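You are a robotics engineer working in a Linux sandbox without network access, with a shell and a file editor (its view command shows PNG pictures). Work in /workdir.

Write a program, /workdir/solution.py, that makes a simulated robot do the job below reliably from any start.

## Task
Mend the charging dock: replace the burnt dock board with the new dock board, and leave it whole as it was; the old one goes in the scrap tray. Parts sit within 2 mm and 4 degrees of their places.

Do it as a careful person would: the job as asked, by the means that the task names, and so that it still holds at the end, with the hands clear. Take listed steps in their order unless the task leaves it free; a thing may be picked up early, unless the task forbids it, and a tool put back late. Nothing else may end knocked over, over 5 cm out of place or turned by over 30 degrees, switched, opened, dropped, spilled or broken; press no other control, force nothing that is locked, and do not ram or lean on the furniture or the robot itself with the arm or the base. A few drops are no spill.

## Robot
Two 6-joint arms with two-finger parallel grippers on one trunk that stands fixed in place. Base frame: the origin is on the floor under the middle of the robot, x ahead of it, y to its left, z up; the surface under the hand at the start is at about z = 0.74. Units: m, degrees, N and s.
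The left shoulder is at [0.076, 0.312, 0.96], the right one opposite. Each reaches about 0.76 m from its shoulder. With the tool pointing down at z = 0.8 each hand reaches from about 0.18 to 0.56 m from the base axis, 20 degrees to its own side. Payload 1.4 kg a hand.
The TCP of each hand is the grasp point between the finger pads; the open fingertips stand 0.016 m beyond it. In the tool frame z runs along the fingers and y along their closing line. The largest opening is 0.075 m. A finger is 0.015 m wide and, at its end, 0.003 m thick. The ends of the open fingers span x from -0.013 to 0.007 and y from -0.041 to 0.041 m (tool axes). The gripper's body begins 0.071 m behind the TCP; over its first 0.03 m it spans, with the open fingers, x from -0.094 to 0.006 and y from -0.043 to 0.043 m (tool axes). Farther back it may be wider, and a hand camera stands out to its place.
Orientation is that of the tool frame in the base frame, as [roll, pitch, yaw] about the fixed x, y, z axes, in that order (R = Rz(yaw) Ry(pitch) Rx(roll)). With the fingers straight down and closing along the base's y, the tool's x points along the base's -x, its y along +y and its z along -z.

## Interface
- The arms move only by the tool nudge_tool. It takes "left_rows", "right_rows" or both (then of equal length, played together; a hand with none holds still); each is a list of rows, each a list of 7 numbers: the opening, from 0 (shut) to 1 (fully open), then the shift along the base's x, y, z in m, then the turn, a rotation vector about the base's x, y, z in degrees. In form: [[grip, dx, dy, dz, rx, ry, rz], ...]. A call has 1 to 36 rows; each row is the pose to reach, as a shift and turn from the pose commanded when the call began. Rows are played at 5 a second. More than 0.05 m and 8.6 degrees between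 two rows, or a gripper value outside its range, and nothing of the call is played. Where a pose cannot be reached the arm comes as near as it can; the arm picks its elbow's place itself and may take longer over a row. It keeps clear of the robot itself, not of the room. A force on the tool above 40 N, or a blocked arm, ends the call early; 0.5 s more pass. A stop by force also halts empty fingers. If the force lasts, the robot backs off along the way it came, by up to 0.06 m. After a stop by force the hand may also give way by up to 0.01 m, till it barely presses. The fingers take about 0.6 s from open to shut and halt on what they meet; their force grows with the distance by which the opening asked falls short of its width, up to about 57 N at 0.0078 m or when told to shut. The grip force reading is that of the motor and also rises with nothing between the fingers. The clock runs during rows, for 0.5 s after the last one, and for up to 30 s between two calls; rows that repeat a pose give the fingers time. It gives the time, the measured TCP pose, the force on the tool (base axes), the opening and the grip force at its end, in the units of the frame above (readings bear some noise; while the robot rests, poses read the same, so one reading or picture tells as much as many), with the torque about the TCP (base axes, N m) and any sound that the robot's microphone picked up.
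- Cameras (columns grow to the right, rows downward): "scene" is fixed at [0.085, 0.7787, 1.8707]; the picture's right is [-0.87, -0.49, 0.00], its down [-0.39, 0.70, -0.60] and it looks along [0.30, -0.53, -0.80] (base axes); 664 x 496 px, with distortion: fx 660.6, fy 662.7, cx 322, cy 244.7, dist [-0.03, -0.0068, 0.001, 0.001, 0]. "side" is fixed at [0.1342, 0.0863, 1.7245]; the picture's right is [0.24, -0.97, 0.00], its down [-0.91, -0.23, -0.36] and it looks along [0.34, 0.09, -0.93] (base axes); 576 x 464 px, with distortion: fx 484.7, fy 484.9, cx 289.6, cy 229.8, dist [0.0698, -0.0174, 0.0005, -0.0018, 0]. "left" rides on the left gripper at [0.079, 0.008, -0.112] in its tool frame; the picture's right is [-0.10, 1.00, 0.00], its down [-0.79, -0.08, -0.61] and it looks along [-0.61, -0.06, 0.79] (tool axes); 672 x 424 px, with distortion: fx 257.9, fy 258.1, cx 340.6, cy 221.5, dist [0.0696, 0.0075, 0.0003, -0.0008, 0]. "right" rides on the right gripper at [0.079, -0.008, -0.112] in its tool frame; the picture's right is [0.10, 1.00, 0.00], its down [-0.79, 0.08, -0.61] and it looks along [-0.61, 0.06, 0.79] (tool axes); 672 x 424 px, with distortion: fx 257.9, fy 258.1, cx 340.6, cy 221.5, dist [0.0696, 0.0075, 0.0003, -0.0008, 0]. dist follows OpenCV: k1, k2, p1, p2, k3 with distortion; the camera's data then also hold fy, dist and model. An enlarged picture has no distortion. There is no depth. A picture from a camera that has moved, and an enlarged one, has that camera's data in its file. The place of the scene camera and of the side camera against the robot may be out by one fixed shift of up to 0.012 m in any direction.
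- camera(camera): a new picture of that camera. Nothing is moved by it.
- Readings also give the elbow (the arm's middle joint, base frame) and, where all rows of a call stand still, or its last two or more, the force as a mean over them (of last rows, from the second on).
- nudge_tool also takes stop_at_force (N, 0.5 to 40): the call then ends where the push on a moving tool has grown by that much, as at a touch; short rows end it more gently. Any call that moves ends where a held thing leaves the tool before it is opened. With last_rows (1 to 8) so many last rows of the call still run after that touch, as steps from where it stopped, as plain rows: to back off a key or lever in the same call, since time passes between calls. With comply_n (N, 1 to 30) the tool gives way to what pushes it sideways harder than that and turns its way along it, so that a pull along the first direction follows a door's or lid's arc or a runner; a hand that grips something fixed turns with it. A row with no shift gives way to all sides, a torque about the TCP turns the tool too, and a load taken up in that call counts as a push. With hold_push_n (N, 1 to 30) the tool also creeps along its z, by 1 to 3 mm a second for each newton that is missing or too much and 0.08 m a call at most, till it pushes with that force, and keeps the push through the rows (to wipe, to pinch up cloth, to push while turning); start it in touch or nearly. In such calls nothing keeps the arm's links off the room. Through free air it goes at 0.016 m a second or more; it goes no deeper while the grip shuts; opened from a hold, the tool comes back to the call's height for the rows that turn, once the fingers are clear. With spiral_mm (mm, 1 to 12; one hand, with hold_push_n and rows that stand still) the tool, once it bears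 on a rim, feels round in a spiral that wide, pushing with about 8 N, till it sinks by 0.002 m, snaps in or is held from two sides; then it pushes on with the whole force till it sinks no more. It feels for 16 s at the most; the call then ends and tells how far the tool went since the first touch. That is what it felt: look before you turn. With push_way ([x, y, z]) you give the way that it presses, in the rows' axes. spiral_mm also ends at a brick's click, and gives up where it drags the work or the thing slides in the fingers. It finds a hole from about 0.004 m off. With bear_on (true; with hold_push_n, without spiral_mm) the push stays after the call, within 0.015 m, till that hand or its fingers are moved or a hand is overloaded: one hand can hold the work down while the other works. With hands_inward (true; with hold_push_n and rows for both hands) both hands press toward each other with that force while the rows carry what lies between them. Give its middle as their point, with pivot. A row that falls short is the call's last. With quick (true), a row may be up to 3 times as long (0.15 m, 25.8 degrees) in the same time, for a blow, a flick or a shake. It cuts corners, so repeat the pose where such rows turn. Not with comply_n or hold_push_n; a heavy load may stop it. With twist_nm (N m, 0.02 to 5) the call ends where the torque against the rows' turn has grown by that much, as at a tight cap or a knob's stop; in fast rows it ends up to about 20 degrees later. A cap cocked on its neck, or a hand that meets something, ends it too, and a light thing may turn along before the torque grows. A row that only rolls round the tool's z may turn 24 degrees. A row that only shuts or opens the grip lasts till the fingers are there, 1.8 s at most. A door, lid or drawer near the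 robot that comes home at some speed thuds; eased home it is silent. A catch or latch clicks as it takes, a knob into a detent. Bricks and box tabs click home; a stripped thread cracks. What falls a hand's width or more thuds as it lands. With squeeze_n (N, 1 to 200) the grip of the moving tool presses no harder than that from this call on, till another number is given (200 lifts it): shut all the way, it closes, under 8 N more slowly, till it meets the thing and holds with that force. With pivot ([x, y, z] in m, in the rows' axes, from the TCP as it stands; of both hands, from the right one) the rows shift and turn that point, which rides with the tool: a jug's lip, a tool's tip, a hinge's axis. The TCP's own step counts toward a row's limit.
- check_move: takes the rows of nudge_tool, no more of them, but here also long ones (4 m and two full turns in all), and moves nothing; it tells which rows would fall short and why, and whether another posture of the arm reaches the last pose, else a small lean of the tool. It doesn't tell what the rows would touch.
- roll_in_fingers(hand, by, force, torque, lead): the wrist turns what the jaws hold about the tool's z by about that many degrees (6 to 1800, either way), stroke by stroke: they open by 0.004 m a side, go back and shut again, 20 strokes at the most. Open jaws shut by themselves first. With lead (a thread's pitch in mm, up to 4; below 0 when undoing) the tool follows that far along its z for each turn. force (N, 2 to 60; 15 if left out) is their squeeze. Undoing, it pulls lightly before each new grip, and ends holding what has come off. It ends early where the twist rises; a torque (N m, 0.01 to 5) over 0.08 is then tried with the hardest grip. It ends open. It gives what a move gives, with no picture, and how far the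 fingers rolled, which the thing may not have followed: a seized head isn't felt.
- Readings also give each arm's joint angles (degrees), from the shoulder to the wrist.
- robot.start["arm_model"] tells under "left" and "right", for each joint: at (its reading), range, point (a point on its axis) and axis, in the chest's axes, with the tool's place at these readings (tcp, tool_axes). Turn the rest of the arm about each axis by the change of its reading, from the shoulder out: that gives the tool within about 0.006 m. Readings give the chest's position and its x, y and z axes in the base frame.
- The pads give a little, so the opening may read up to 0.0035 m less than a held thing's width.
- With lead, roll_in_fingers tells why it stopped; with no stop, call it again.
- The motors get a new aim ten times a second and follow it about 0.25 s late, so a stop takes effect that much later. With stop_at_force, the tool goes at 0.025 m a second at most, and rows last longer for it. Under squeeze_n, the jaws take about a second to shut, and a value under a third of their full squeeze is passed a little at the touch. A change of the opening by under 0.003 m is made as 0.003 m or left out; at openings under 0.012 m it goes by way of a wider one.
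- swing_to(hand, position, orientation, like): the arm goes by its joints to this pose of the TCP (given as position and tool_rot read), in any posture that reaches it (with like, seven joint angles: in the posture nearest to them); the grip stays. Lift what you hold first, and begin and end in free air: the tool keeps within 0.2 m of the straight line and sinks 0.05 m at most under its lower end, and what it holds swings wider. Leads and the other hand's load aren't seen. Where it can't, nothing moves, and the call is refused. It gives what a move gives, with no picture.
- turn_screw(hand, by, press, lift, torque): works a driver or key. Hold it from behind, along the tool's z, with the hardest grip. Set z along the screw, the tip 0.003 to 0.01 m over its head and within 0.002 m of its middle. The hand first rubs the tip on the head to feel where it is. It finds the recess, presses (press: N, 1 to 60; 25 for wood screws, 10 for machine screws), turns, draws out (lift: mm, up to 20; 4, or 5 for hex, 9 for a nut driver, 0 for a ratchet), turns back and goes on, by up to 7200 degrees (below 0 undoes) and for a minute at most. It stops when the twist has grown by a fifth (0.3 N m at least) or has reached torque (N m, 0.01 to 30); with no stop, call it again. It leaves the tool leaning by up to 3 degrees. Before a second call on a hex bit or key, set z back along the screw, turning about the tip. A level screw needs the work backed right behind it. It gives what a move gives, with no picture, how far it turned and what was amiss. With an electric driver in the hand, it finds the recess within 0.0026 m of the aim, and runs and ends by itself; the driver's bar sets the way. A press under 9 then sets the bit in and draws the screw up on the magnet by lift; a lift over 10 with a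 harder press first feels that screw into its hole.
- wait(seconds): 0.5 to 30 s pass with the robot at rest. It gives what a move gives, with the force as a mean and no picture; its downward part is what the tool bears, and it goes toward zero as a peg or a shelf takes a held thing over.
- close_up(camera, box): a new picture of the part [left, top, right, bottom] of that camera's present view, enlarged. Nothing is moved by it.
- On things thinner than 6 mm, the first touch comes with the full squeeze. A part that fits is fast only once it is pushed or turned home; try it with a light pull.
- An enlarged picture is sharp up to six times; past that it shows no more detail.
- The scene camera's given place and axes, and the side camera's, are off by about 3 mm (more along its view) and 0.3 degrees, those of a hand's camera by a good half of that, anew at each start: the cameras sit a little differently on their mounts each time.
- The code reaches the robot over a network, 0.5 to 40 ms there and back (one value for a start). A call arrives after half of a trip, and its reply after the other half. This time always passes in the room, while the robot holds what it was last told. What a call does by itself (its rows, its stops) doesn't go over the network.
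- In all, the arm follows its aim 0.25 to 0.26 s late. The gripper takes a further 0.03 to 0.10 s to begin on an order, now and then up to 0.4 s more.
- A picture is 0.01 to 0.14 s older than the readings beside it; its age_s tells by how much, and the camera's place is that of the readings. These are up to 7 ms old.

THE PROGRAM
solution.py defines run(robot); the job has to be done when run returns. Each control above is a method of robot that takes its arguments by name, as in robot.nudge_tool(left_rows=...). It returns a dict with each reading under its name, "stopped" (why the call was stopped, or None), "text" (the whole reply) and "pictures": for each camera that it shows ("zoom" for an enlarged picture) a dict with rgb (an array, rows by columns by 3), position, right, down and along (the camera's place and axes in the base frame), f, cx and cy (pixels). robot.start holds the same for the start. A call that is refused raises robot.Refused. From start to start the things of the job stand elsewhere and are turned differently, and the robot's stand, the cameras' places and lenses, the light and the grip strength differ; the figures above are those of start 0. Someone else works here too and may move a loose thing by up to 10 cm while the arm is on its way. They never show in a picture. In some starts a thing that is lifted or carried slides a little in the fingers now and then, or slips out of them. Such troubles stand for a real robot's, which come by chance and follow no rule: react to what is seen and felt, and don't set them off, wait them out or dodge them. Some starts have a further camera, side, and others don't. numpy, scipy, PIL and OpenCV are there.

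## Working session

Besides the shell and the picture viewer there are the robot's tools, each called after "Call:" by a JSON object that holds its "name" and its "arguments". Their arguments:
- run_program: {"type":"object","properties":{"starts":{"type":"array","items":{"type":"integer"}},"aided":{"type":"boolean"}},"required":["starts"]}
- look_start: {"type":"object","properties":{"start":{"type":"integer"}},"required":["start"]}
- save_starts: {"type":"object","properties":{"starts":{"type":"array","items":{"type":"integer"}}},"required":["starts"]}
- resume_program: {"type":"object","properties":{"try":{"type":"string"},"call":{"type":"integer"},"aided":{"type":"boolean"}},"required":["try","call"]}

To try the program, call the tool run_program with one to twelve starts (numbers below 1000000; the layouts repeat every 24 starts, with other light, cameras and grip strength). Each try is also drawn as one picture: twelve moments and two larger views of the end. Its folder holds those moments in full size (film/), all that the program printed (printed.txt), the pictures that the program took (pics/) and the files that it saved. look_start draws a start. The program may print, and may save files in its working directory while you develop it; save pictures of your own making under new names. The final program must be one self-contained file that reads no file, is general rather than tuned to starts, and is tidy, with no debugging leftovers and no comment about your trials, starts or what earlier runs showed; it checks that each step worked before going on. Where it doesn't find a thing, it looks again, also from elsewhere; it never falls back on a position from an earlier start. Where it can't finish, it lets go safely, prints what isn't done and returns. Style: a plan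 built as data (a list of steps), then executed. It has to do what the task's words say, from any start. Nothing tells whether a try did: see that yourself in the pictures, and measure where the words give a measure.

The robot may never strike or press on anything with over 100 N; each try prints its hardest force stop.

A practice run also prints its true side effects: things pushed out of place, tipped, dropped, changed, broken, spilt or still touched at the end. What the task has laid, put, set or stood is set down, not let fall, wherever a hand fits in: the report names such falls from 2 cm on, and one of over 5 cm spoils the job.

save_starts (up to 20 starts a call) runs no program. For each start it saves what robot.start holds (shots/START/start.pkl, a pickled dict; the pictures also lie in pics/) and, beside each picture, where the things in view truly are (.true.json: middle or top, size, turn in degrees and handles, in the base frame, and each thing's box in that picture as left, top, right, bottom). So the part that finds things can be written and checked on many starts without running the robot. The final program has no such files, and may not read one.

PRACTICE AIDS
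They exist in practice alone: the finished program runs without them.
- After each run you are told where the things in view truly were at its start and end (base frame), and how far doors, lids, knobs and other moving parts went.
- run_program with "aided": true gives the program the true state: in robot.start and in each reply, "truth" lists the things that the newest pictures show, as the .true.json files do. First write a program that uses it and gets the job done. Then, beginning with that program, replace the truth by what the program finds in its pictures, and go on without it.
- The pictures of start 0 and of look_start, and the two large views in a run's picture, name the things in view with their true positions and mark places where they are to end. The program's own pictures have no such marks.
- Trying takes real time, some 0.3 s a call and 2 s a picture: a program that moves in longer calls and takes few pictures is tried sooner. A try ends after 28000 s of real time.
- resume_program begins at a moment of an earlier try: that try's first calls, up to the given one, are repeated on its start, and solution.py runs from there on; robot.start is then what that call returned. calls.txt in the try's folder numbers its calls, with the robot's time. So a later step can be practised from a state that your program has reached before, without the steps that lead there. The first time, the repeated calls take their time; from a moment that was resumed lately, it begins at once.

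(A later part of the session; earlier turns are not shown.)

```bash
cd /workdir && ls && wc -l src/* && cat build.sh && cat src/p0* src/p1*
```

```text
arm.py
b1.py
b2.py
b3.py
b4.py
b5.py
ba.py
baseviews.pkl
boardviews.pkl
build.sh
crop.py
dev.py
devhooks.py
dockviews.pkl
ed.py
exp1.py
exp2.py
exp3.py
exp4.py
exp5.py
exp6.py
exp7.py
exp8.py
exp9.py
exp_lib.py
exp_lib2.py
exp_lib3.py
hand0.py
inject.py
kin.py
lg.py
models0.py
mont.py
pics
play.pkl
refit.py
runs
shape0.py
shots
sm.py
solution.py
src
start0
t1.py
t10.py
t11.py
t12.py
t13.py
t14.py
t15.py
t16.py
t17.py
t18.py
t19.py
t2.py
t20.py
t21.py
t22.py
t23.py
t24.py
t3.py
t4.py
t5.py
t6.py
t7.py
t8.py
t9.py
tab.py
twohand.pkl
v
weightviews.pkl
   111 src/p0_math.py
   336 src/p1_shapes.py
    94 src/p2_arm.py
   238 src/p3_vision.py
   142 src/p4_world.py
   330 src/p5_plan.py
   322 src/p6_rig.py
   434 src/p7_job.py
  2007 total
#!/bin/bash
cd /workdir; cat src/p[0-9]*.py > solution.py; [ -n "$1" ] && cat devhooks.py >> solution.py
[ "$1" = drop ] && cat inject.py >> solution.py; [ -n "$2" ] && echo "$2" >> solution.py; python3 -c "import solution" && wc -l solution.py
"""Mend the charging dock: swap its burnt board for the new one.

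The dock is a stack: base, board, steel weight, push-fit cover. Every thing is found by fitting
its model to the pictures; one filter holds the things' poses together with the errors of the
arms and cameras. The job itself is the list PLAN at the end of this file.
Units are metres and radians, except in the models (mm) and where degrees are named.
"""
import contextlib
import copy
import itertools
import math
from collections import namedtuple
from functools import lru_cache

import cv2
import numpy as np
from scipy.spatial import ConvexHull, cKDTree
from scipy.spatial.transform import Rotation

MM = 0.001
DEG = math.pi / 180
TABLE = 0.74
HANDS = ('left', 'right')
OPEN = 0.075
X, Y, Z = np.eye(3)
DOWN = np.diag([-1.0, 1.0, -1.0])


class Mishap(Exception):
    """Something went wrong that another attempt may put right."""


# ---------------------------------------------------------------- poses (all take stacks, too)

def norm(v):
    return np.linalg.norm(v, axis=-1)


def unit(v):
    return v / np.maximum(norm(v), 1e-12)[..., None]


def turn(axis, angle):
    angle = np.asarray(angle, float)[..., None, None]
    K = np.cross(np.eye(3), np.asarray(axis, float)[..., None, :])
    return np.eye(3) + np.sin(angle) * K + (1 - np.cos(angle)) * (K @ K)


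def pose(R=np.eye(3), p=(0, 0, 0)):
    p = np.asarray(p, float)
    T = np.zeros(np.broadcast_shapes(R.shape[:-2], p.shape[:-1]) + (4, 4))
    T[..., :3, :3], T[..., :3, 3], T[..., 3, 3] = R, p, 1
    return T


def shift(x=0.0, y=0.0, z=0.0):
    return pose(p=np.stack(np.broadcast_arrays(x, y, z), -1))


def flat(x, y, yaw, z=TABLE):
    return shift(x, y, z) @ pose(turn(Z, yaw))


def inv(T):
    R = np.swapaxes(T[..., :3, :3], -1, -2)
    return pose(R, -(R @ T[..., :3, 3:])[..., 0])


def apply(T, P):
    return P @ np.swapaxes(T[..., :3, :3], -1, -2) + T[..., None, :3, 3]


def twist(x):
    return pose(turn(unit(x[..., 3:]), norm(x[..., 3:])), x[..., :3])


def rotvec(R):
    return Rotation.from_matrix(R).as_rotvec()


def between(A, B):
    """The shift and turn that lead from pose A to pose B, in A's axes."""
    T = inv(A) @ B
    return np.concatenate([T[..., :3, 3], rotvec(T[..., :3, :3])], -1)


def heading(T):
    return np.arctan2(T[..., 1, 0], T[..., 0, 0])


def tilt_of(T):
    return math.acos(np.clip(T[2, 2], -1, 1))


def raised(T, height):
    return shift(z=height) @ T


def wrap(angle, period=2 * math.pi):
    return (angle + period / 2) % period - period / 2


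def spread(mm, degrees):
    """A covariance from standard deviations along and about three axes."""
    return np.diag(np.concatenate([np.ones(3) * mm * MM, np.ones(3) * degrees * DEG]) ** 2)


def thin(count, most):
    """At most so many evenly spread indices."""
    return np.linspace(0, count - 1, min(count, most)).round().astype(int)


# ---------------------------------------------------------------- models of the things

AROUND = unit(np.array([d for d in itertools.product((-1, 0, 1), repeat=3) if any(d)], float))

# Mean and spread of (brightness, blue over red, green) against the table's own, in log units.
MATERIALS = {
    'table': ((-0.05, 0.0, 0.0), (0.5, 0.16, 0.1)),
    'white': ((0.45, -0.62, -0.02), (0.33, 0.17, 0.08)),
    'steel': ((0.3, -0.57, -0.03), (0.4, 0.16, 0.08)),
    'grey': ((-0.2, -0.53, -0.04), (0.36, 0.15, 0.08)),
    'black': ((-0.7, -0.62, -0.03), (0.36, 0.18, 0.09)),
    'brown': ((-0.6, -0.86, 0.0), (0.4, 0.2, 0.14)),
    'green': ((-0.25, -0.4, 0.4), (0.42, 0.2, 0.2)),
    'wood': ((0.0, -1.22, 0.02), (0.42, 0.22, 0.09)),
    'red': ((-0.25, -1.55, -0.42), (0.45, 0.38, 0.16)),
    'pink': ((0.4, -0.85, -0.2), (0.4, 0.17, 0.08)),
    'paper': ((0.3, -0.71, -0.01), (0.55, 0.14, 0.08)),
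}
MATERIAL = {name: i for i, name in enumerate(MATERIALS)}


def cuboid(x, y, z):
    return np.array(list(itertools.product(x, y, z)), float)


def grown(corners, margin):
    return (corners[:, None] + margin * AROUND).reshape(-1, 3)


def sparse(P, spacing):
    return P[np.sort(np.unique(np.floor(P / spacing + 0.37), axis=0, return_index=True)[1])]


class Solid:
    """A convex body."""

    def __init__(self, corners):
        hull = ConvexHull(corners)
        self.corners, self.triangles = corners[hull.vertices], corners[hull.simplices]
        self.normals = np.unique(hull.equations[:, :3].round(5) + 0.0, axis=0)
        self.offsets = (corners @ self.normals.T).max(0)
        self.bevels = np.unique(np.vstack([self.normals, AROUND.round(5)]), axis=0)
        self.reach = (corners @ self.bevels.T).max(0)
        self.low, self.high = corners.min(0), corners.max(0)

    def distance(self, P):
        return (P @ self.bevels.T - self.reach).max(-1)

    def surface(self, spacing):
        points = [self.corners]
        for tri in self.triangles:
            n = int(norm(tri - np.roll(tri, 1, 0)).max() / spacing) + 2
            points.append(np.array([(i, j, n - i - j) for i in range(n + 1) for j in range(n + 1 - i)]) @ tri / n)
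        return np.vstack(points)


class Shape:
    """A thing as solids, points on its edges and spots of colour. It is drawn up in mm."""

    def __init__(self, grain=5.0, ground=('table',)):
        self.grain, self.ground = grain, tuple(MATERIAL[name] for name in ground)
        self.solids, self.edges, self.spots = [], np.zeros((0, 16)), np.zeros((0, 7))

    def solid(self, corners, material=None):
        solid = Solid(np.array(corners, float) * MM)
        self.solids.append(solid)
        if material:
            P = solid.surface(0.6 * self.grain * MM)
            depth = P @ solid.normals.T - solid.offsets
            spots = np.c_[P, solid.normals[depth.argmax(1)], np.full(len(P), MATERIAL[material])]
            self.spots = np.vstack([self.spots, sparse(spots[np.sort(depth)[:, -2] < -0.6 * MM], self.grain * MM)])

    def paint(self, x, y, z, material):
        low, high = np.transpose([x, y, z]) * MM
        self.spots[((self.spots[:, :3] >= low) & (self.spots[:, :3] <= high)).all(1), 6] = MATERIAL[material]

    def edge(self, a, b, faces=(Z, Z), weight=1.0, radius=0.0, crease=1.0, owner=-1):
        """An edge between two faces; `crease` is how well it shows where both faces are in view."""
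        a, b = np.array(a, float), np.array(b, float)
        length, along = norm(b - a), unit(b - a)
        end = min(radius + 0.7, 0.3 * length)
        n = max(1, round((length - 2 * end) / (0.3 * self.grain)))
        P = a + (end + (np.arange(n)[:, None] + 0.5) / n * (length - 2 * end)) * along
        rest = np.tile([*along, *faces[0], *faces[1], radius * MM, weight, crease, owner], (n, 1))
        self.edges = np.vstack([self.edges, np.c_[P * MM, rest]])

    def outline(self, corners, normal=Z, weight=1.0):
        for a, b in zip(corners, corners[1:] + corners[:1]):
            self.edge(a, b, (normal, normal), weight)

    def rectangle(self, x, y, z, weight=1.0):
        self.outline([(x[0], y[0], z), (x[1], y[0], z), (x[1], y[1], z), (x[0], y[1], z)], Z, weight)

    def label(self, x, y, z, weight=1.0):
        self.outline([(-x, y, z[0]), (x, y, z[0]), (x, y, z[1]), (-x, y, z[1])], -Y, weight)

    def ring(self, x, y, z, radius, weight=1.0):
        angles = np.linspace(0, 2 * math.pi, max(8, round(4 * radius)), endpoint=False)
        self.outline([(x + radius * math.cos(a), y + radius * math.sin(a), z) for a in angles], Z, weight)

    def wires(self, x, y, z, weight=1.0, radius=0.0, crease=1.0, foot=0.5, owner=-1):
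        """The twelve edges of a box; those at its foot count `foot` times as much."""
        limits = np.sort(np.array([x, y, z], float))
        for (i, j, k), sj, sk in itertools.product(((0, 1, 2), (1, 0, 2), (2, 0, 1)), (0, 1), (0, 1)):
            ends = np.zeros((2, 3))
            ends[:, i], ends[:, j], ends[:, k] = limits[i], limits[j, sj], limits[k, sk]
            faces = np.eye(3)[[j, k]] * [[2 * sj - 1], [2 * sk - 1]]
            if k == 2 and sk == 0:
                self.edge(*ends, faces, weight * foot, owner=owner)
            else:
                self.edge(*ends, faces, weight, radius, crease, owner)

    def block(self, x, y, z, material, **look):
        self.wires(x, y, z, owner=len(self.solids), **look)
        self.solid(cuboid(x, y, z), material)

    def frame(self, x, y, z, inner_x, inner_y, material):
        """The solids of a box with an opening through it from above."""
        for i in (0, 1):
            self.solid(cuboid(x, (y[i], inner_y[i]), z), material)
            self.solid(cuboid((x[i], inner_x[i]), y, z), material)

    def finish(self):
        most = max(len(s.normals) for s in self.solids)
        pad = [np.arange(most) % len(s.normals) for s in self.solids]
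        self.normals = np.array([s.normals[i] for s, i in zip(self.solids, pad)])
        self.offsets = np.array([s.offsets[i] for s, i in zip(self.solids, pad)])
        corners = np.vstack([s.corners for s in self.solids])
        self.hull = Solid(corners).corners
        self.low, self.high = corners.min(0), corners.max(0)
        self.corners = cuboid(*np.transpose([self.low, self.high]))
        gap = self.grain * MM
        self.spots = self.spots[self.distance(self.spots[:, :3] + 0.5 * MM * self.spots[:, 3:6]) > 0.2 * MM]
        self.cloud = sparse(np.vstack([corners] + [s.surface(1.5 * gap) for s in self.solids]), 1.5 * gap)
        halo = grown(sparse(np.vstack([corners] + [s.surface(gap) for s in self.solids]), gap), gap)
        halo[:, 2] = np.maximum(halo[:, 2], 0)
        self.halo = sparse(halo[self.distance(halo) > 0.85 * gap], 1.2 * gap)
        return self

    def distance(self, P, far=0.1):
        """How far the points lie from the thing; beyond `far`, from its bounding box."""
        out = norm(np.maximum(np.maximum(self.low - P, P - self.high), 0))
        near = out < far
        Q, best = P[near], np.full(near.sum(), np.inf)
        for solid in self.solids:
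            best = np.minimum(best, solid.distance(Q))
        out[near] = best
        return out

    def hides(self, P, eye, owner=None, margin=-0.15 * MM):
        """Which of the lines from the points to the eye pass through the thing."""
        normals = self.normals.reshape(-1, 3).T
        layout = (len(P),) + self.offsets.shape
        rate = ((eye - P) @ normals).reshape(layout)
        share = (self.offsets + margin - (P @ normals).reshape(layout)) / np.where(rate == 0, 1e-12, rate)
        hit = np.where(rate < 0, share, 0).max(2) < np.where(rate >= 0, share, 1).min(2)
        if owner is not None:
            hit &= np.arange(len(self.solids)) != owner[:, None]
        return hit.any(1)

    def edges_from(self, eye):
        """Points, directions and weights of the edges that show from the eye."""
        P, along, A, B = (self.edges[:, i:i + 3] for i in (0, 3, 6, 9))
        radius, weight, crease, owner = self.edges[:, 12:].T
        view = unit(eye - P)
        a, b = (A * view).sum(1), (B * view).sum(1)
        across = unit(np.cross(along, view))
        both = (a > 0) & (b > 0)
        out = np.where(both[:, None], unit(A + B), np.sign((across * (A + B)).sum(1))[:, None] * across)
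        P = P + radius[:, None] * (out - A - B)
        weight = weight * np.where(both, crease, 1.0) * norm(np.cross(along, view))
        keep = (np.maximum(a, b) > 0.08) & (weight > 0.05)
        keep[keep] = ~self.hides(P[keep], eye, owner[keep])
        return P[keep], along[keep], weight[keep]

    def spots_from(self, eye):
        """Points, materials and apparent areas of the spots that show from the eye."""
        facing = (unit(eye - self.spots[:, :3]) * self.spots[:, 3:6]).sum(1)
        keep = facing > 0.2
        keep[keep] = ~self.hides(self.spots[keep, :3], eye)
        return self.spots[keep, :3], self.spots[keep, 6].astype(int), facing[keep] * self.grain ** 2


def base_shape():
    s = Shape()
    s.frame((-56, 56), (-29, 29), (0, 10.2), (-53.7, 53.7), (-26.7, 26.7), 'grey')
    s.solid(cuboid((-56, 56), (-29, 29), (0, 2.4)), 'grey')
    s.wires((-56, 56), (-29, 29), (0, 10.2))
    s.rectangle((-53.7, 53.7), (-26.7, 26.7), 10.2)
    s.label(7.1, -29, (2.7, 7.8), 2)
    for a in (-1, 1):
        s.block((51.1 * a, 52.4 * a), (-18, 18), (2.4, 13.9), None, weight=0.4, foot=0)
        s.solid(cuboid((34 * a, 42 * a), (-4, 4), (2.4, 11.4)))
        s.solid(cuboid((36.5 * a, 39.5 * a), (-1.5, 1.5), (11.4, 20.3)))
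        s.ring(38 * a, 0, 11.6, 5.5, 0.7)
        s.ring(38 * a, 0, 20.3, 1.6, 0.7)
        for b in (-1, 1):
            s.block((35 * a, 45 * a), (24.1 * b, 26.3 * b), (2.4, 13.9), None, weight=0.4, foot=0)
            s.rectangle((29.4 * a, 30.3 * a), (14.4 * b, 22.3 * b), 9, 0.4)
            s.rectangle((22.4 * a, 29.4 * a), (21.4 * b, 22.3 * b), 9, 0.4)
            s.ring(23 * a, 15 * b, 4.6, 2.4, 0.7)
    return s.finish()


def board_shape(burnt):
    s = Shape(4, ('table', 'pink', 'red'))
    s.block((-28, 28), (-20, 20), (0, 1.6), 'green')
    if burnt:
        s.paint((-28, -2), (-14, 13), (0, 2), 'brown')
    s.block((-8, 8), (-9, 1), (1.6, 22), 'brown' if burnt else 'black', radius=0.8, crease=0.2, foot=0.7)
    s.block((-4, 4), (-5.2, -2.8), (22, 28.6), 'brown' if burnt else 'steel', radius=0.8, crease=0.5, foot=0)
    s.block((-4.4, 4.4), (13, 20), (1.6, 4.8), 'white', radius=0.8, crease=0, foot=0.3)
    s.block((14, 21), (7, 14), (1.6, 5), 'grey', radius=0.5, crease=0)
    s.block((-21, -13), (-5, 3), (1.6, 3), 'black', crease=0, weight=0.3 if burnt else 1)
    for y in (-9, 0):
        s.solid(cuboid((16.7, 21.3), (y - 2.3, y + 2.3), (1.6, 6.2)), 'green')
        s.paint((16, 22), (y - 3, y + 3), (6.1, 6.3), 'white')
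        s.ring(19, y, 6.2, 3.1)
    return s.finish()


def weight_shape():
    s = Shape()
    s.frame((-47, 47), (-21, 21), (0, 8), (-9.6, 9.6), (-10.6, 10.6), 'steel')
    s.wires((-47, 47), (-21, 21), (0, 8), foot=0.4)
    s.rectangle((-9.6, 9.6), (-10.6, 10.6), 8)
    for x in (-38, 38):
        s.ring(x, 0, 8, 3.5, 1.5)
    return s.finish()


def cover_shape():
    s = Shape()
    s.frame((-56, 56), (-29, 29), (0, 10.4), (-53.7, 53.7), (-26.7, 26.7), 'white')
    s.frame((-56, 56), (-29, 29), (10.4, 12.4), (-9, 9), (-10, 2), 'white')
    s.wires((-56, 56), (-29, 29), (0, 12.4), foot=0.8)
    s.rectangle((-9, 9), (-10, 2), 12.4)
    s.block((-27.8, 27.8), (4.3, 14.5), (12.4, 61.7), 'white', radius=1.8, crease=0, foot=0, weight=0.7)
    s.block((-43.5, 43.5), (-16.7, -12), (12.4, 18.2), 'white', radius=0.5, crease=0, foot=0, weight=0.2)
    s.label(22, 3.7, (23.8, 56))
    s.paint((-22, 22), (3, 5), (23.8, 56), 'grey')
    return s.finish()


def tray_shape():
    s = Shape(7)
    s.frame((-65, 65), (-50, 50), (0, 28), (-62, 62), (-47, 47), 'red')
    s.solid(cuboid((-65, 65), (-50, 50), (0, 4)), 'red')
    for a in (-1, 1):
        s.edge((-56, 50 * a, 28), (56, 50 * a, 28), (Z, a * Y), radius=1.2, crease=0.3, owner=(a + 1))
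        s.edge((65 * a, -41, 28), (65 * a, 41, 28), (Z, a * X), radius=1.2, crease=0.3, owner=(a + 2))
        s.edge((-54, 49 * a, 0), (54, 49 * a, 0), (-Z, a * Y), weight=0.4, owner=(a + 1))
    return s.finish()


def rest_shape():
    s = Shape(6)
    s.block((-45, 45), (-36, 36), (0, 5.5), 'pink')
    s.block((-19, 19), (-13, 13), (5.5, 14), 'pink', weight=0.6)
    return s.finish()


def stamp_shape():
    s = Shape()
    s.block((-31, 31), (-16, 16), (0, 16), 'wood', radius=2.8, crease=0.2, foot=0.2)
    s.solid(cuboid((-7, 7), (-7, 7), (16, 50)), 'wood')
    s.solid(cuboid((-14, 14), (-14, 14), (50, 78)))
    knob = unit(AROUND[AROUND[:, 2] > -0.1])
    s.spots = np.vstack([s.spots, np.c_[(knob * 16.5 + (0, 0, 62)) * MM, knob, np.full(len(knob), MATERIAL['wood'])]])
    return s.finish()


def leaflet_shape():
    s = Shape(18)
    sheet = [(-210, -96.5, 0), (210, -96.5, 0), (210, 37.5, 265), (-210, 37.5, 265)]
    s.solid(sheet + [(x, y + 2, z) for x, y, z in sheet], 'paper')
    s.solid([(x, y, z) for x in (-205, 205) for y, z in ((-90, 0), (96, 0), (-5, 170))], 'paper')
    s.outline(sheet, unit(np.array([0, -265, 134.0])))
    return s.finish()


# Height of each part's foot over the base's, when it is in its seat.
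SEATS = {'burnt board': 4.4 * MM, 'new board': 4.4 * MM, 'weight': 11.4 * MM, 'cover': 10.2 * MM}
DRAWINGS = {'leaflet': leaflet_shape, 'tray': tray_shape, 'rest': rest_shape, 'stamp': stamp_shape,
            'base': base_shape, 'cover': cover_shape, 'weight': weight_shape,
            'new board': lambda: board_shape(False), 'burnt board': lambda: board_shape(True)}
# How far (degrees, about its x and y) a part may have tipped over when it lies at rest.
TIPPED = {'cover': ((-106, 0), (124, 0), (0, 120), (0, -120)),
          **dict.fromkeys(('new board', 'burnt board'), ((117, 0), (-129, 0), (0, 130), (0, -130)))}


@lru_cache(None)
def model(name):
    return DRAWINGS[name]()


def attitude(name, degrees):
    """The pose of a thing that is tipped so far about its x and y, and touches level ground round the origin."""
    R = twist(np.r_[0, 0, 0, degrees, 0] * DEG)[:3, :3]
    P = model(name).hull @ R.T
    return pose(R, -np.r_[(P.min(0) + P.max(0))[:2] / 2, P[:, 2].min()])


def fingertip_shape(opening):
    """The outline of the fingertips as the hand's camera sees them, in the tool frame."""
    s = Shape(3)
    half = opening / MM / 2
    for a in (-1, 1):
        inner, outer = a * (half + 0.2), a * (half + 3.05)
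        s.edge((6.2, outer, 14.5), (6.2, a * (half + 6.55), -5), (X, X))
        s.edge((6.2, inner, 15.5), (6.2, outer, 15.5), (X, X), 3)
        s.edge((5.2, inner, 15.5), (-4.6, inner, 15.5), (X, X))
        s.edge((-4.6, inner, 15.5), (-18.3, inner, 0), (X, X))
    return s.edges[:, :3], s.edges[:, 3:6], s.edges[:, 13]


def hand_pieces(hand, opening):
    """Corners of the gripper's convex pieces in the tool frame: fingers and body, then wrist and camera."""
    profiles = [[(7, 16, 3), (-4.5, 16, 3), (-26, -7, 7), (7, -7, 7)],
                [(7, -7, 7), (-26, -7, 7), (-52, -29, 15), (-52, -62, 24), (7, -62, 27), (7, -50, 27)],
                [(-52, -29, 15), (-92, -44, 22), (-92, -62, 22), (-52, -62, 24)]]
    pieces = [[(x, a * (opening / MM / 2 + y), z) for x, z, thickness in profile for y in (0, thickness)]
              for profile in profiles for a in (-1, 1)]
    side = 8 if hand == 'left' else -8
    pieces += [cuboid((-94, 8), (-43, 43), (-80, -62)), cuboid((-94, -73), (-15, 15), (-102, -80)),
               [(30 * math.cos(a) - 44, 30 * math.sin(a), z) for a in np.arange(10) * math.pi / 5 for z in (-170, -80)],
               cuboid((-15, 75), (side - 5, side + 5), (-122, -112)), cuboid((72, 99), (side - 11, side + 11), (-133, -105))]
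    return [np.array(piece, float) * MM for piece in pieces]


@lru_cache(None)
def hand_cloud(hand, opening_mm):
    solids = [Solid(piece) for piece in hand_pieces(hand, opening_mm * MM)]
    return np.vstack([sparse(solid.surface(size * MM), size * MM) for solid, size in zip(solids, (6, 6) + (12,) * 9)])
```

```bash
cd /workdir && cat src/p2* src/p3*
```

```text
# ---------------------------------------------------------------- arms

class Arm:
    """Kinematics of one arm, without its unused third joint."""
    STIFFNESS = np.array([80.0, 80.0, 80.0, 10.0, 10.0, 10.0])

    def __init__(self, start, hand):
        given = start['arm_model'][hand]
        chest = pose(np.array(start['chest axes'], float).T, start['chest position'])
        used = [0, 1, 3, 4, 5, 6]
        self.at = np.radians(given['at'])[used]
        self.limits = np.radians(given['range'])[used]
        self.axes = unit(np.array(given['axis'])[used] @ chest[:3, :3].T)
        self.points = apply(chest, np.array(given['point'])[used])
        self.home = chest @ pose(Rotation.from_matrix(np.transpose(given['tool_axes'])).as_matrix(), given['tcp'])
        self.shoulder = self.points[0]
        side, bend, roll = self.axes[[1, 4, 5]]
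        out = np.cross(side, Z)
        along = np.linalg.lstsq(np.stack([bend, -roll], 1), self.points[5] - self.points[4], rcond=None)[0]
        self.points[5] += along[1] * roll
        self.wrist_in_tool = apply(inv(self.home), self.points[5:])
        plane = [complex((p - self.shoulder) @ out, p[2]) for p in self.points[[1, 2, 3, 5]]]
        self.root, self.links = plane[0], np.diff(plane)
        self.heading = math.atan2(out[1], out[0])
        self.wrist_axes = np.stack([side, bend, np.cross(side, bend)], 1)

    def frames(self, q):
        """How each link has moved from the model's posture."""
        T, out = np.eye(4), []
        for i, (axis, point) in enumerate(zip(self.axes, self.points)):
            R = turn(axis, q[..., i] - self.at[i])
            T = T @ pose(R, point - R @ point)
            out.append(T)
        return out

    def forward(self, q):
        return self.frames(q)[-1] @ self.home

    def jacobian(self, q):
        """Shift and turn of the tool for each joint's turn, in the base's axes."""
        frames = np.stack(self.frames(q), -3)
        axes = (frames[..., :3, :3] @ self.axes[..., None])[..., 0]
        points = apply(frames, self.points[:, None])[..., 0, :]
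        tcp = (frames[..., -1:, :, :] @ self.home)[..., :3, 3]
        return np.swapaxes(np.concatenate([np.cross(axes, tcp - points), axes], -1), -1, -2)

    def give(self, q, force):
        """How far the joints' aim has to lead them for the tool to press with this force."""
        return np.asarray(force, float) @ self.jacobian(q)[..., :3, :] / self.STIFFNESS

    def room(self, q):
        return np.minimum(q - self.limits[:, 0], self.limits[:, 1] - q).min(-1) / DEG

    def solve(self, T):
        """Joint angles (elbow up) for poses of the tool, and how many degrees they keep from their limits."""
        w = apply(T, self.wrist_in_tool)[..., 0, :] - self.shoulder
        swing = np.arctan2(w[..., 1], w[..., 0]) - self.heading
        R = turn(Z, -swing) @ T[..., :3, :3] @ self.home[:3, :3].T
        x, y, z = np.moveaxis(R @ self.axes[5] @ self.wrist_axes, -1, 0)
        x0, _, z0 = self.axes[5] @ self.wrist_axes
        sign = math.copysign(1, z0)
        bend = sign * (np.arcsin(np.clip(x, -1, 1)) - math.asin(x0))
        pitch = np.arctan2(-y * sign, z * sign)
        rest = np.swapaxes(turn(self.axes[1], pitch) @ turn(self.axes[4], bend), -1, -2) @ R @ self.axes[4]
        roll = np.arctan2(rest @ np.cross(self.axes[5], self.axes[4]), rest @ self.axes[4])
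        span = norm(w[..., :2]) + 1j * (w[..., 2] + self.shoulder[2]) - self.root - self.links[2] * np.exp(-1j * pitch)
        upper, fore = np.abs(self.links[:2])
        cosine = (np.abs(span) ** 2 - upper ** 2 - fore ** 2) / (2 * upper * fore)
        fold = np.arccos(np.clip(cosine, -1, 1))
        rise = np.angle(span) + np.arctan2(fore * np.sin(fold), upper + fore * np.cos(fold))
        first, second = np.angle(self.links[0]) - rise, np.angle(self.links[1]) - rise + fold
        q = self.at + np.stack([swing * self.axes[0, 2], first, second - first, pitch - second, bend, roll], -1)
        middle = self.limits.mean(1)
        q = middle + wrap(q - middle)
        return q, np.minimum(self.room(q), fold / DEG - 12)

    def balls(self, q):
        """Centres and radii of balls that hold the arm from its foot to its wrist."""
        frames = self.frames(q)
        foot, shoulder, elbow, knuckle, wrist = self.points[[0, 1, 2, 3, 5]]
        line = unit(knuckle - elbow)
        crook = elbow + 0.045 * np.cross(line, self.axes[1]) + 0.012 * line
        motor = wrist + 0.05 * np.sign(self.axes[4] @ (knuckle - elbow)) * self.axes[4]
        share = np.linspace(0, 1, 7)[:, None]
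        groups = [(0, foot[None], 0.055), (1, shoulder + share * (elbow - shoulder), 0.047),
                  (2, crook + share * (knuckle - crook), 0.047), (3, np.array([(knuckle + wrist) / 2, motor, wrist]), 0.043)]
        return (np.concatenate([apply(frames[i], P) for i, P, _ in groups], -2),
                np.concatenate([np.full(len(P), radius) for _, P, radius in groups]))


def read_pose(readings, hand):
    return pose(Rotation.from_euler('xyz', readings[hand + '_tool_rot'], degrees=True).as_matrix(), readings[hand + '_position'])



# ---------------------------------------------------------------- finding things in pictures

TINT = np.array([[1 / 3, -1, -0.5], [1 / 3, 0, 1], [1 / 3, 1, -0.5]], np.float32)
Fit = namedtuple('Fit', 'pose info pull quality share colour')


class Picture:
    """A picture with its lens, its colours against the table's, and a mask of what is to be ignored."""

    def __init__(self, data, table=None):
        self.rgb = cv2.GaussianBlur(data['rgb'].astype(np.float32) + 15, (0, 0), 0.7)
        self.size = np.array(self.rgb.shape[1::-1])
        self.f = np.array([data['f'], data.get('fy', data['f'])], float)
        self.centre = np.array([data['cx'], data['cy']], float)
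        self.lens = np.array(data.get('dist', np.zeros(5)), float)
        self.mask = np.zeros(self.rgb.shape[:2], np.uint8)
        self.mask[[0, -1]] = self.mask[:, [0, -1]] = 1
        tint = np.log(self.rgb) @ TINT
        some = tint[::3, ::3].reshape(-1, 3)
        self.table = np.array((4.65, 0.64, 0.03) if table is None else table)
        for width in ((9, 0.3, 0.18), (0.6, 0.15, 0.08)):
            near = some[(np.abs(some - self.table) < width).all(1)]
            if len(near) > 0.06 * len(some):
                self.table = np.median(near, 0)
        self.tint = tint - self.table.astype(np.float32)
        self.maps = {}

    def project(self, P):
        x = P[..., :2] / np.maximum(P[..., 2:], 0.005)
        if self.lens.any():
            k1, k2, p1, p2, k3 = self.lens
            x = np.clip(x, -4, 4)
            a, b = x[..., 0], x[..., 1]
            r = np.minimum(a * a + b * b, 3.0)
            gain = 1 + r * (k1 + r * (k2 + r * k3))
            x = np.stack([a * gain + 2 * p1 * a * b + p2 * (r + 2 * a * a), b * gain + p1 * (r + 2 * b * b) + 2 * p2 * a * b], -1)
        return x * self.f + self.centre

    def pixels(self, uv):
        u, v = np.moveaxis(np.clip(uv + 0.5, 0, self.size - 1).astype(int), -1, 0)
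        return v, u

    def ignore(self, corners):
        """Mask a convex body, given in the camera's frame."""
        corners = corners[corners[:, 2] > 0.005]
        if len(corners) > 2:
            outline = cv2.convexHull(np.clip(self.project(corners), -9000, 9000).round().astype(np.int32))
            cv2.fillConvexPoly(self.mask, outline, 1)

    def likeness(self, materials):
        """For each pixel, from 0 to 1, how well it fits one of the materials."""
        if materials not in self.maps:
            looks = [np.array(list(MATERIALS.values())[i], np.float32) for i in materials]
            off = np.min([np.square((self.tint - mean) / width) @ np.ones(3, np.float32) for mean, width in looks], 0)
            self.maps[materials] = 1 / (1 + np.square(off / 5))
        return self.maps[materials]

    def colour_score(self, spots, T):
        """From 0 to 1, how well the colours fit a thing at each of these poses in the camera's frame."""
        P, materials, areas, halo, ground = spots
        bare = self.likeness(ground)
        v, u = self.pixels(self.project(apply(T, P)))
        value = 0.4 * (1 - bare[v, u])
        for material in np.unique(materials):
            own = materials == material
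            value[..., own] += 0.6 * self.likeness((material,))[v[..., own], u[..., own]]
        inside = np.where(self.mask[v, u], 0.45, value) @ areas / max(areas.sum(), 1e-9)
        v, u = self.pixels(self.project(apply(T, halo)))
        return inside * (np.where(self.mask[v, u], 0.65, bare[v, u]).sum(-1) + 4.5) / (len(halo) + 5)

    def track(self, edges, T):
        """For the edge points in clear view: pixel, normal, weight, and how they move along the normal with the pose."""
        Q = apply(T, edges[0])
        uv = self.project(Q)
        keep = (Q[:, 2] > 0.02) & (self.mask[self.pixels(uv)] == 0)
        P, along, weight, Q, uv = (a[keep] for a in (*edges, Q, uv))
        slope = np.stack([self.project(Q + 1e-5 * T[:3, i]) - uv for i in range(3)], 2) / 1e-5
        normal = unit((slope @ along[..., None])[..., 0])[:, ::-1] * (1, -1)
        rate = (normal[:, None] @ slope)[:, 0]
        return uv, normal, weight, np.hstack([rate, np.cross(P, rate)])

    def steps(self, uv, normal, reach):
        """Offsets along the points' normals, and the size and strength (0 to 1) of the steps in colour there."""
        s = np.arange(-int(reach) - 2, int(reach) + 2.1, 0.5)
        along = normal[:, ::-1] * (1, -1)
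        grid = uv[:, None, None] + s[:, None, None] * normal[:, None, None] + np.array([[-1.7], [0], [1.7]]) * along[:, None, None]
        profile = cv2.remap(self.rgb, grid.reshape(len(uv), -1, 2).astype(np.float32), None, cv2.INTER_LINEAR,
                            borderMode=cv2.BORDER_REPLICATE).reshape(len(uv), len(s), 3, 3).sum(2)
        step, size = norm(profile[:, 3:] - profile[:, :-3]), norm(np.log(profile[:, 4:-1] / profile[:, 1:-4])) / 1.5
        s = s[2:-3] + 0.25
        before, peak, after = step[:, :-2], step[:, 1:-1], step[:, 2:]
        clear = self.mask[self.pixels(uv[:, None] + s[:, None] * normal[:, None])] == 0
        strength = np.where((peak >= before) & (peak > after) & clear, size ** 2 / (size ** 2 + 0.05 ** 2), 0)
        return s + np.clip(0.25 * (before - after) / np.minimum(before - 2 * peak + after, -1e-6), -0.25, 0.25), size, strength

    def scan(self, edges, guess, cov):
        """Poses near the guess, the best one first, at which many edges lie on steps in colour."""
        uv, normal, weight, J = self.track(edges, guess)
        if len(uv) < 8:
            return guess[None]
        random, root = np.random.default_rng(0), np.linalg.cholesky(cov)
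        J, weight = J @ root, weight / weight.sum()
        strength = self.steps(uv, normal, np.clip(3 * norm(J).max(), 3, 70))[2]
        z, places = 1.2 * random.normal(size=(1000, 6)), np.arange(strength.shape[1])
        for width in np.maximum(np.geomspace(max(0.3 * norm(J).mean(), 1.0), 0.2 * self.f[0] / guess[2, 3] * MM, 5), 0.8):
            near = np.max([np.roll(strength, k, 1) * math.exp(-(k / width) ** 2 / 8) for k in range(-int(4 * width), int(4 * width) + 1)], 0)
            at = np.clip(2 * z @ J.T + len(places) / 2, 0, len(places) - 1).astype(int)
            best = z[np.argsort(0.003 * (z ** 2).sum(1) - near[np.arange(len(J)), at] @ weight)[:25]]
            scatter = np.linalg.cholesky(np.linalg.inv(3 * np.eye(6) + 3 * J.T @ (weight[:, None] * J) / width ** 2))
            z = np.vstack([best, np.repeat(best, 20, 0) + random.normal(size=(500, 6)) @ scatter.T])
        return guess @ twist(best @ root.T)

    def match(self, edges, T, guess, info, sigmas):
        """Draw the pose T to the picture's edges, within ever fewer mm, while a prior holds it near the guess."""
        scale = self.f[0] / max(T[2, 3], 0.03) * MM
        for sigma in sigmas:
            uv, normal, weight, J = self.track(edges, T)
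            if len(uv) < 8:
                return Fit(T, np.zeros((6, 6)), np.zeros(6), 0.0, 0.0, 0.0)
            width = max(sigma * scale, 0.8)
            offset, size, strength = self.steps(uv, normal, np.clip(2.5 * width, 3, 40))
            best = np.arange(len(uv)), (strength * (0.7 + np.minimum(size, 0.3)) * np.exp(-0.5 * (offset / width) ** 2)).argmax(1)
            offset, strength, away, x = offset[best], strength[best], between(guess, T), np.zeros(6)
            for _ in range(3):
                agree = weight * strength / (1 + ((offset - J @ x) / (0.7 * width)) ** 2) ** 2
                trust = agree / (12 * ((0.1 * scale) ** 2 + 0.25 ** 2))
                H = J.T @ (trust[:, None] * J)
                x = np.linalg.solve(H + info, J.T @ (trust * offset) - info @ away)
            T = T @ twist(x)
        return Fit(T, H, info @ (away + x), agree.sum() / (weight.sum() + 3), weight.sum() / edges[2].sum(), 0.0)


class Figure:
    """A thing with the parts that sit in it, and other things that may hide it: (shape, pose in its frame) each."""

    def __init__(self, members, screens=()):
        self.members, self.screens = members, list(screens)
        self.corners = np.vstack([apply(T, shape.corners) for shape, T in members])

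    def showing(self, P, eye, own=None, margin=-0.15 * MM):
        keep = np.ones(len(P), bool)
        for i, (shape, T) in enumerate(self.members + self.screens):
            back = inv(T)
            Q, at = apply(back, P), apply(back, eye[None])[0]
            middle, line = (shape.low + shape.high) / 2, unit(at - Q)
            near = keep & (norm(np.cross(middle - Q, line)) < norm(shape.high - middle) + 0.01)
            if shape is not own and near.any():
                keep[near] = ~shape.hides(Q[near], at, margin=margin + (i >= len(self.members)) * MM)
        return keep

    def edges(self, eye):
        found = []
        for shape, T in self.members:
            P, along, weight = shape.edges_from(apply(inv(T), eye[None])[0])
            keep = self.showing(apply(T, P), eye, shape)
            found.append((apply(T, P)[keep], along[keep] @ T[:3, :3].T, weight[keep]))
        return [np.concatenate(a) for a in zip(*found)]

    def spots(self, eye, most=200):
        found, halo = [], []
        for shape, T in self.members:
            P, materials, areas = shape.spots_from(apply(inv(T), eye[None])[0])
            keep = self.showing(apply(T, P), eye, shape)
            found.append((apply(T, P)[keep], materials[keep], areas[keep]))
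            rim = apply(T, shape.halo)
            halo.append(rim[self.showing(2 * rim - eye, eye, margin=0.4 * shape.grain * MM)])
        found, halo = [np.concatenate(a) for a in zip(*found)], np.vstack(halo)
        return [a[thin(len(a), most)] for a in found] + [halo[thin(len(halo), most)], self.members[0][0].ground]


def eye_of(T):
    return inv(T)[:3, 3]


def colour_fit(picture, spots, guess, cov, count=300):
    """Poses near the guess whose colours fit well, the best one first, and its score."""
    random, root = np.random.default_rng(0), np.linalg.cholesky(cov)
    mean, scatter = np.zeros(6), 1.3 * np.eye(6)
    for _ in range(6):
        z = mean + random.normal(size=(count, 6)) @ scatter.T
        z[0] = mean
        poses = guess @ twist(z @ root.T)
        scores = picture.colour_score(spots, poses)
        best = np.argsort(0.003 * (z ** 2).sum(1) - scores)[:count // 12]
        mean = z[best].mean(0)
        scatter = np.linalg.cholesky(0.8 * np.cov(z[best].T) + 0.2 * scatter @ scatter.T)
    return poses[best], scores[best[0]]


def locate(picture, figure, guess, cov):
    """The pose in the camera's frame that fits the picture best, given a guess and its covariance."""
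    cov = cov + spread(0.3, 0.3)
    info, root = np.linalg.inv(cov), np.linalg.cholesky(cov)
    doubt = norm(norm(apply(guess @ twist(root.T), figure.corners) - apply(guess, figure.corners)).mean(1))
    centres = [guess]
    if doubt > 4 * MM:
        centres += list(colour_fit(picture, figure.spots(eye_of(guess)), guess, cov)[0][:12:4])
    spots = figure.spots(eye_of(centres[-1]))
    few = [a[thin(len(a), 220)] for a in figure.edges(eye_of(centres[-1]))]
    tries = [picture.match(few, T, guess, info, (2, 1.4, 1, 0.7, 0.5, 0.35)) for T in centres]

    def merit(fit):
        away = between(guess, fit.pose)
        return fit.quality + 0.3 * picture.colour_score(spots, fit.pose) - 0.002 * away @ info @ away

    for reach in (doubt, 4 * MM, 2 * MM):
        centre = guess if reach is doubt else max(tries, key=merit).pose
        starts = picture.scan(few, centre, cov * min(reach / doubt, 1.5) ** 2)[::12]
        tries = [max(tries, key=merit)] + [picture.match(few, T, guess, info, (0.7, 0.5, 0.35)) for T in starts]
    T = max(tries, key=merit).pose
    edges, whole = figure.edges(eye_of(T)), Figure(figure.members).edges(eye_of(T))
    fit = picture.match(edges, T, guess, info / 4, (0.7, 0.5, 0.35, 0.3, 0.3))
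    return fit._replace(colour=float(picture.colour_score(spots, fit.pose)), share=fit.share * edges[2].sum() / whole[2].sum())


def sweep(picture, camera, figure, area, yaws, most=3):
    """The likeliest places, as (score, pose), of a thing that stands somewhere in this area of the table."""
    size = np.ptp(figure.corners, axis=0)
    step = max(size[:2].min() / 5, 0.008)
    x, y = (a.ravel() for a in np.meshgrid(*(np.arange(low, high, step) for low, high in area)))
    view = inv(camera)
    at = picture.pixels(picture.project(apply(view, np.c_[x, y, np.full(len(x), TABLE + size[2] / 3)])))
    busy = (picture.likeness(figure.members[0][0].ground) < 0.5) & (picture.mask == 0)
    keep = cv2.dilate(busy.astype(np.uint8), np.ones((5, 5), np.uint8))[at] > 0
    poses = flat(x[keep], y[keep], np.array(yaws)[:, None])
    scores = np.zeros(poses.shape[:2])
    for i, yaw in enumerate(yaws):
        scores[i] = picture.colour_score(figure.spots(eye_of(view @ flat(x.mean(), y.mean(), yaw)), 50), view @ poses[i])
    poses, scores, found = poses.reshape(-1, 4, 4), scores.ravel(), []
    while len(found) < most and scores.max(initial=0) > 0.25:
        best = poses[scores.argmax()]
        scores[norm(poses[:, :3, 3] - best[:3, 3]) < 0.6 * size[0]] = 0
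        cov = spread((0.6 * step / MM, 0.6 * step / MM, 0.1), (0.1, 0.1, 12))
        near, score = colour_fit(picture, figure.spots(eye_of(view @ best)), view @ best, cov, 150)
        found.append((score, camera @ near[0]))
    return sorted(found, key=lambda item: -item[0])
```

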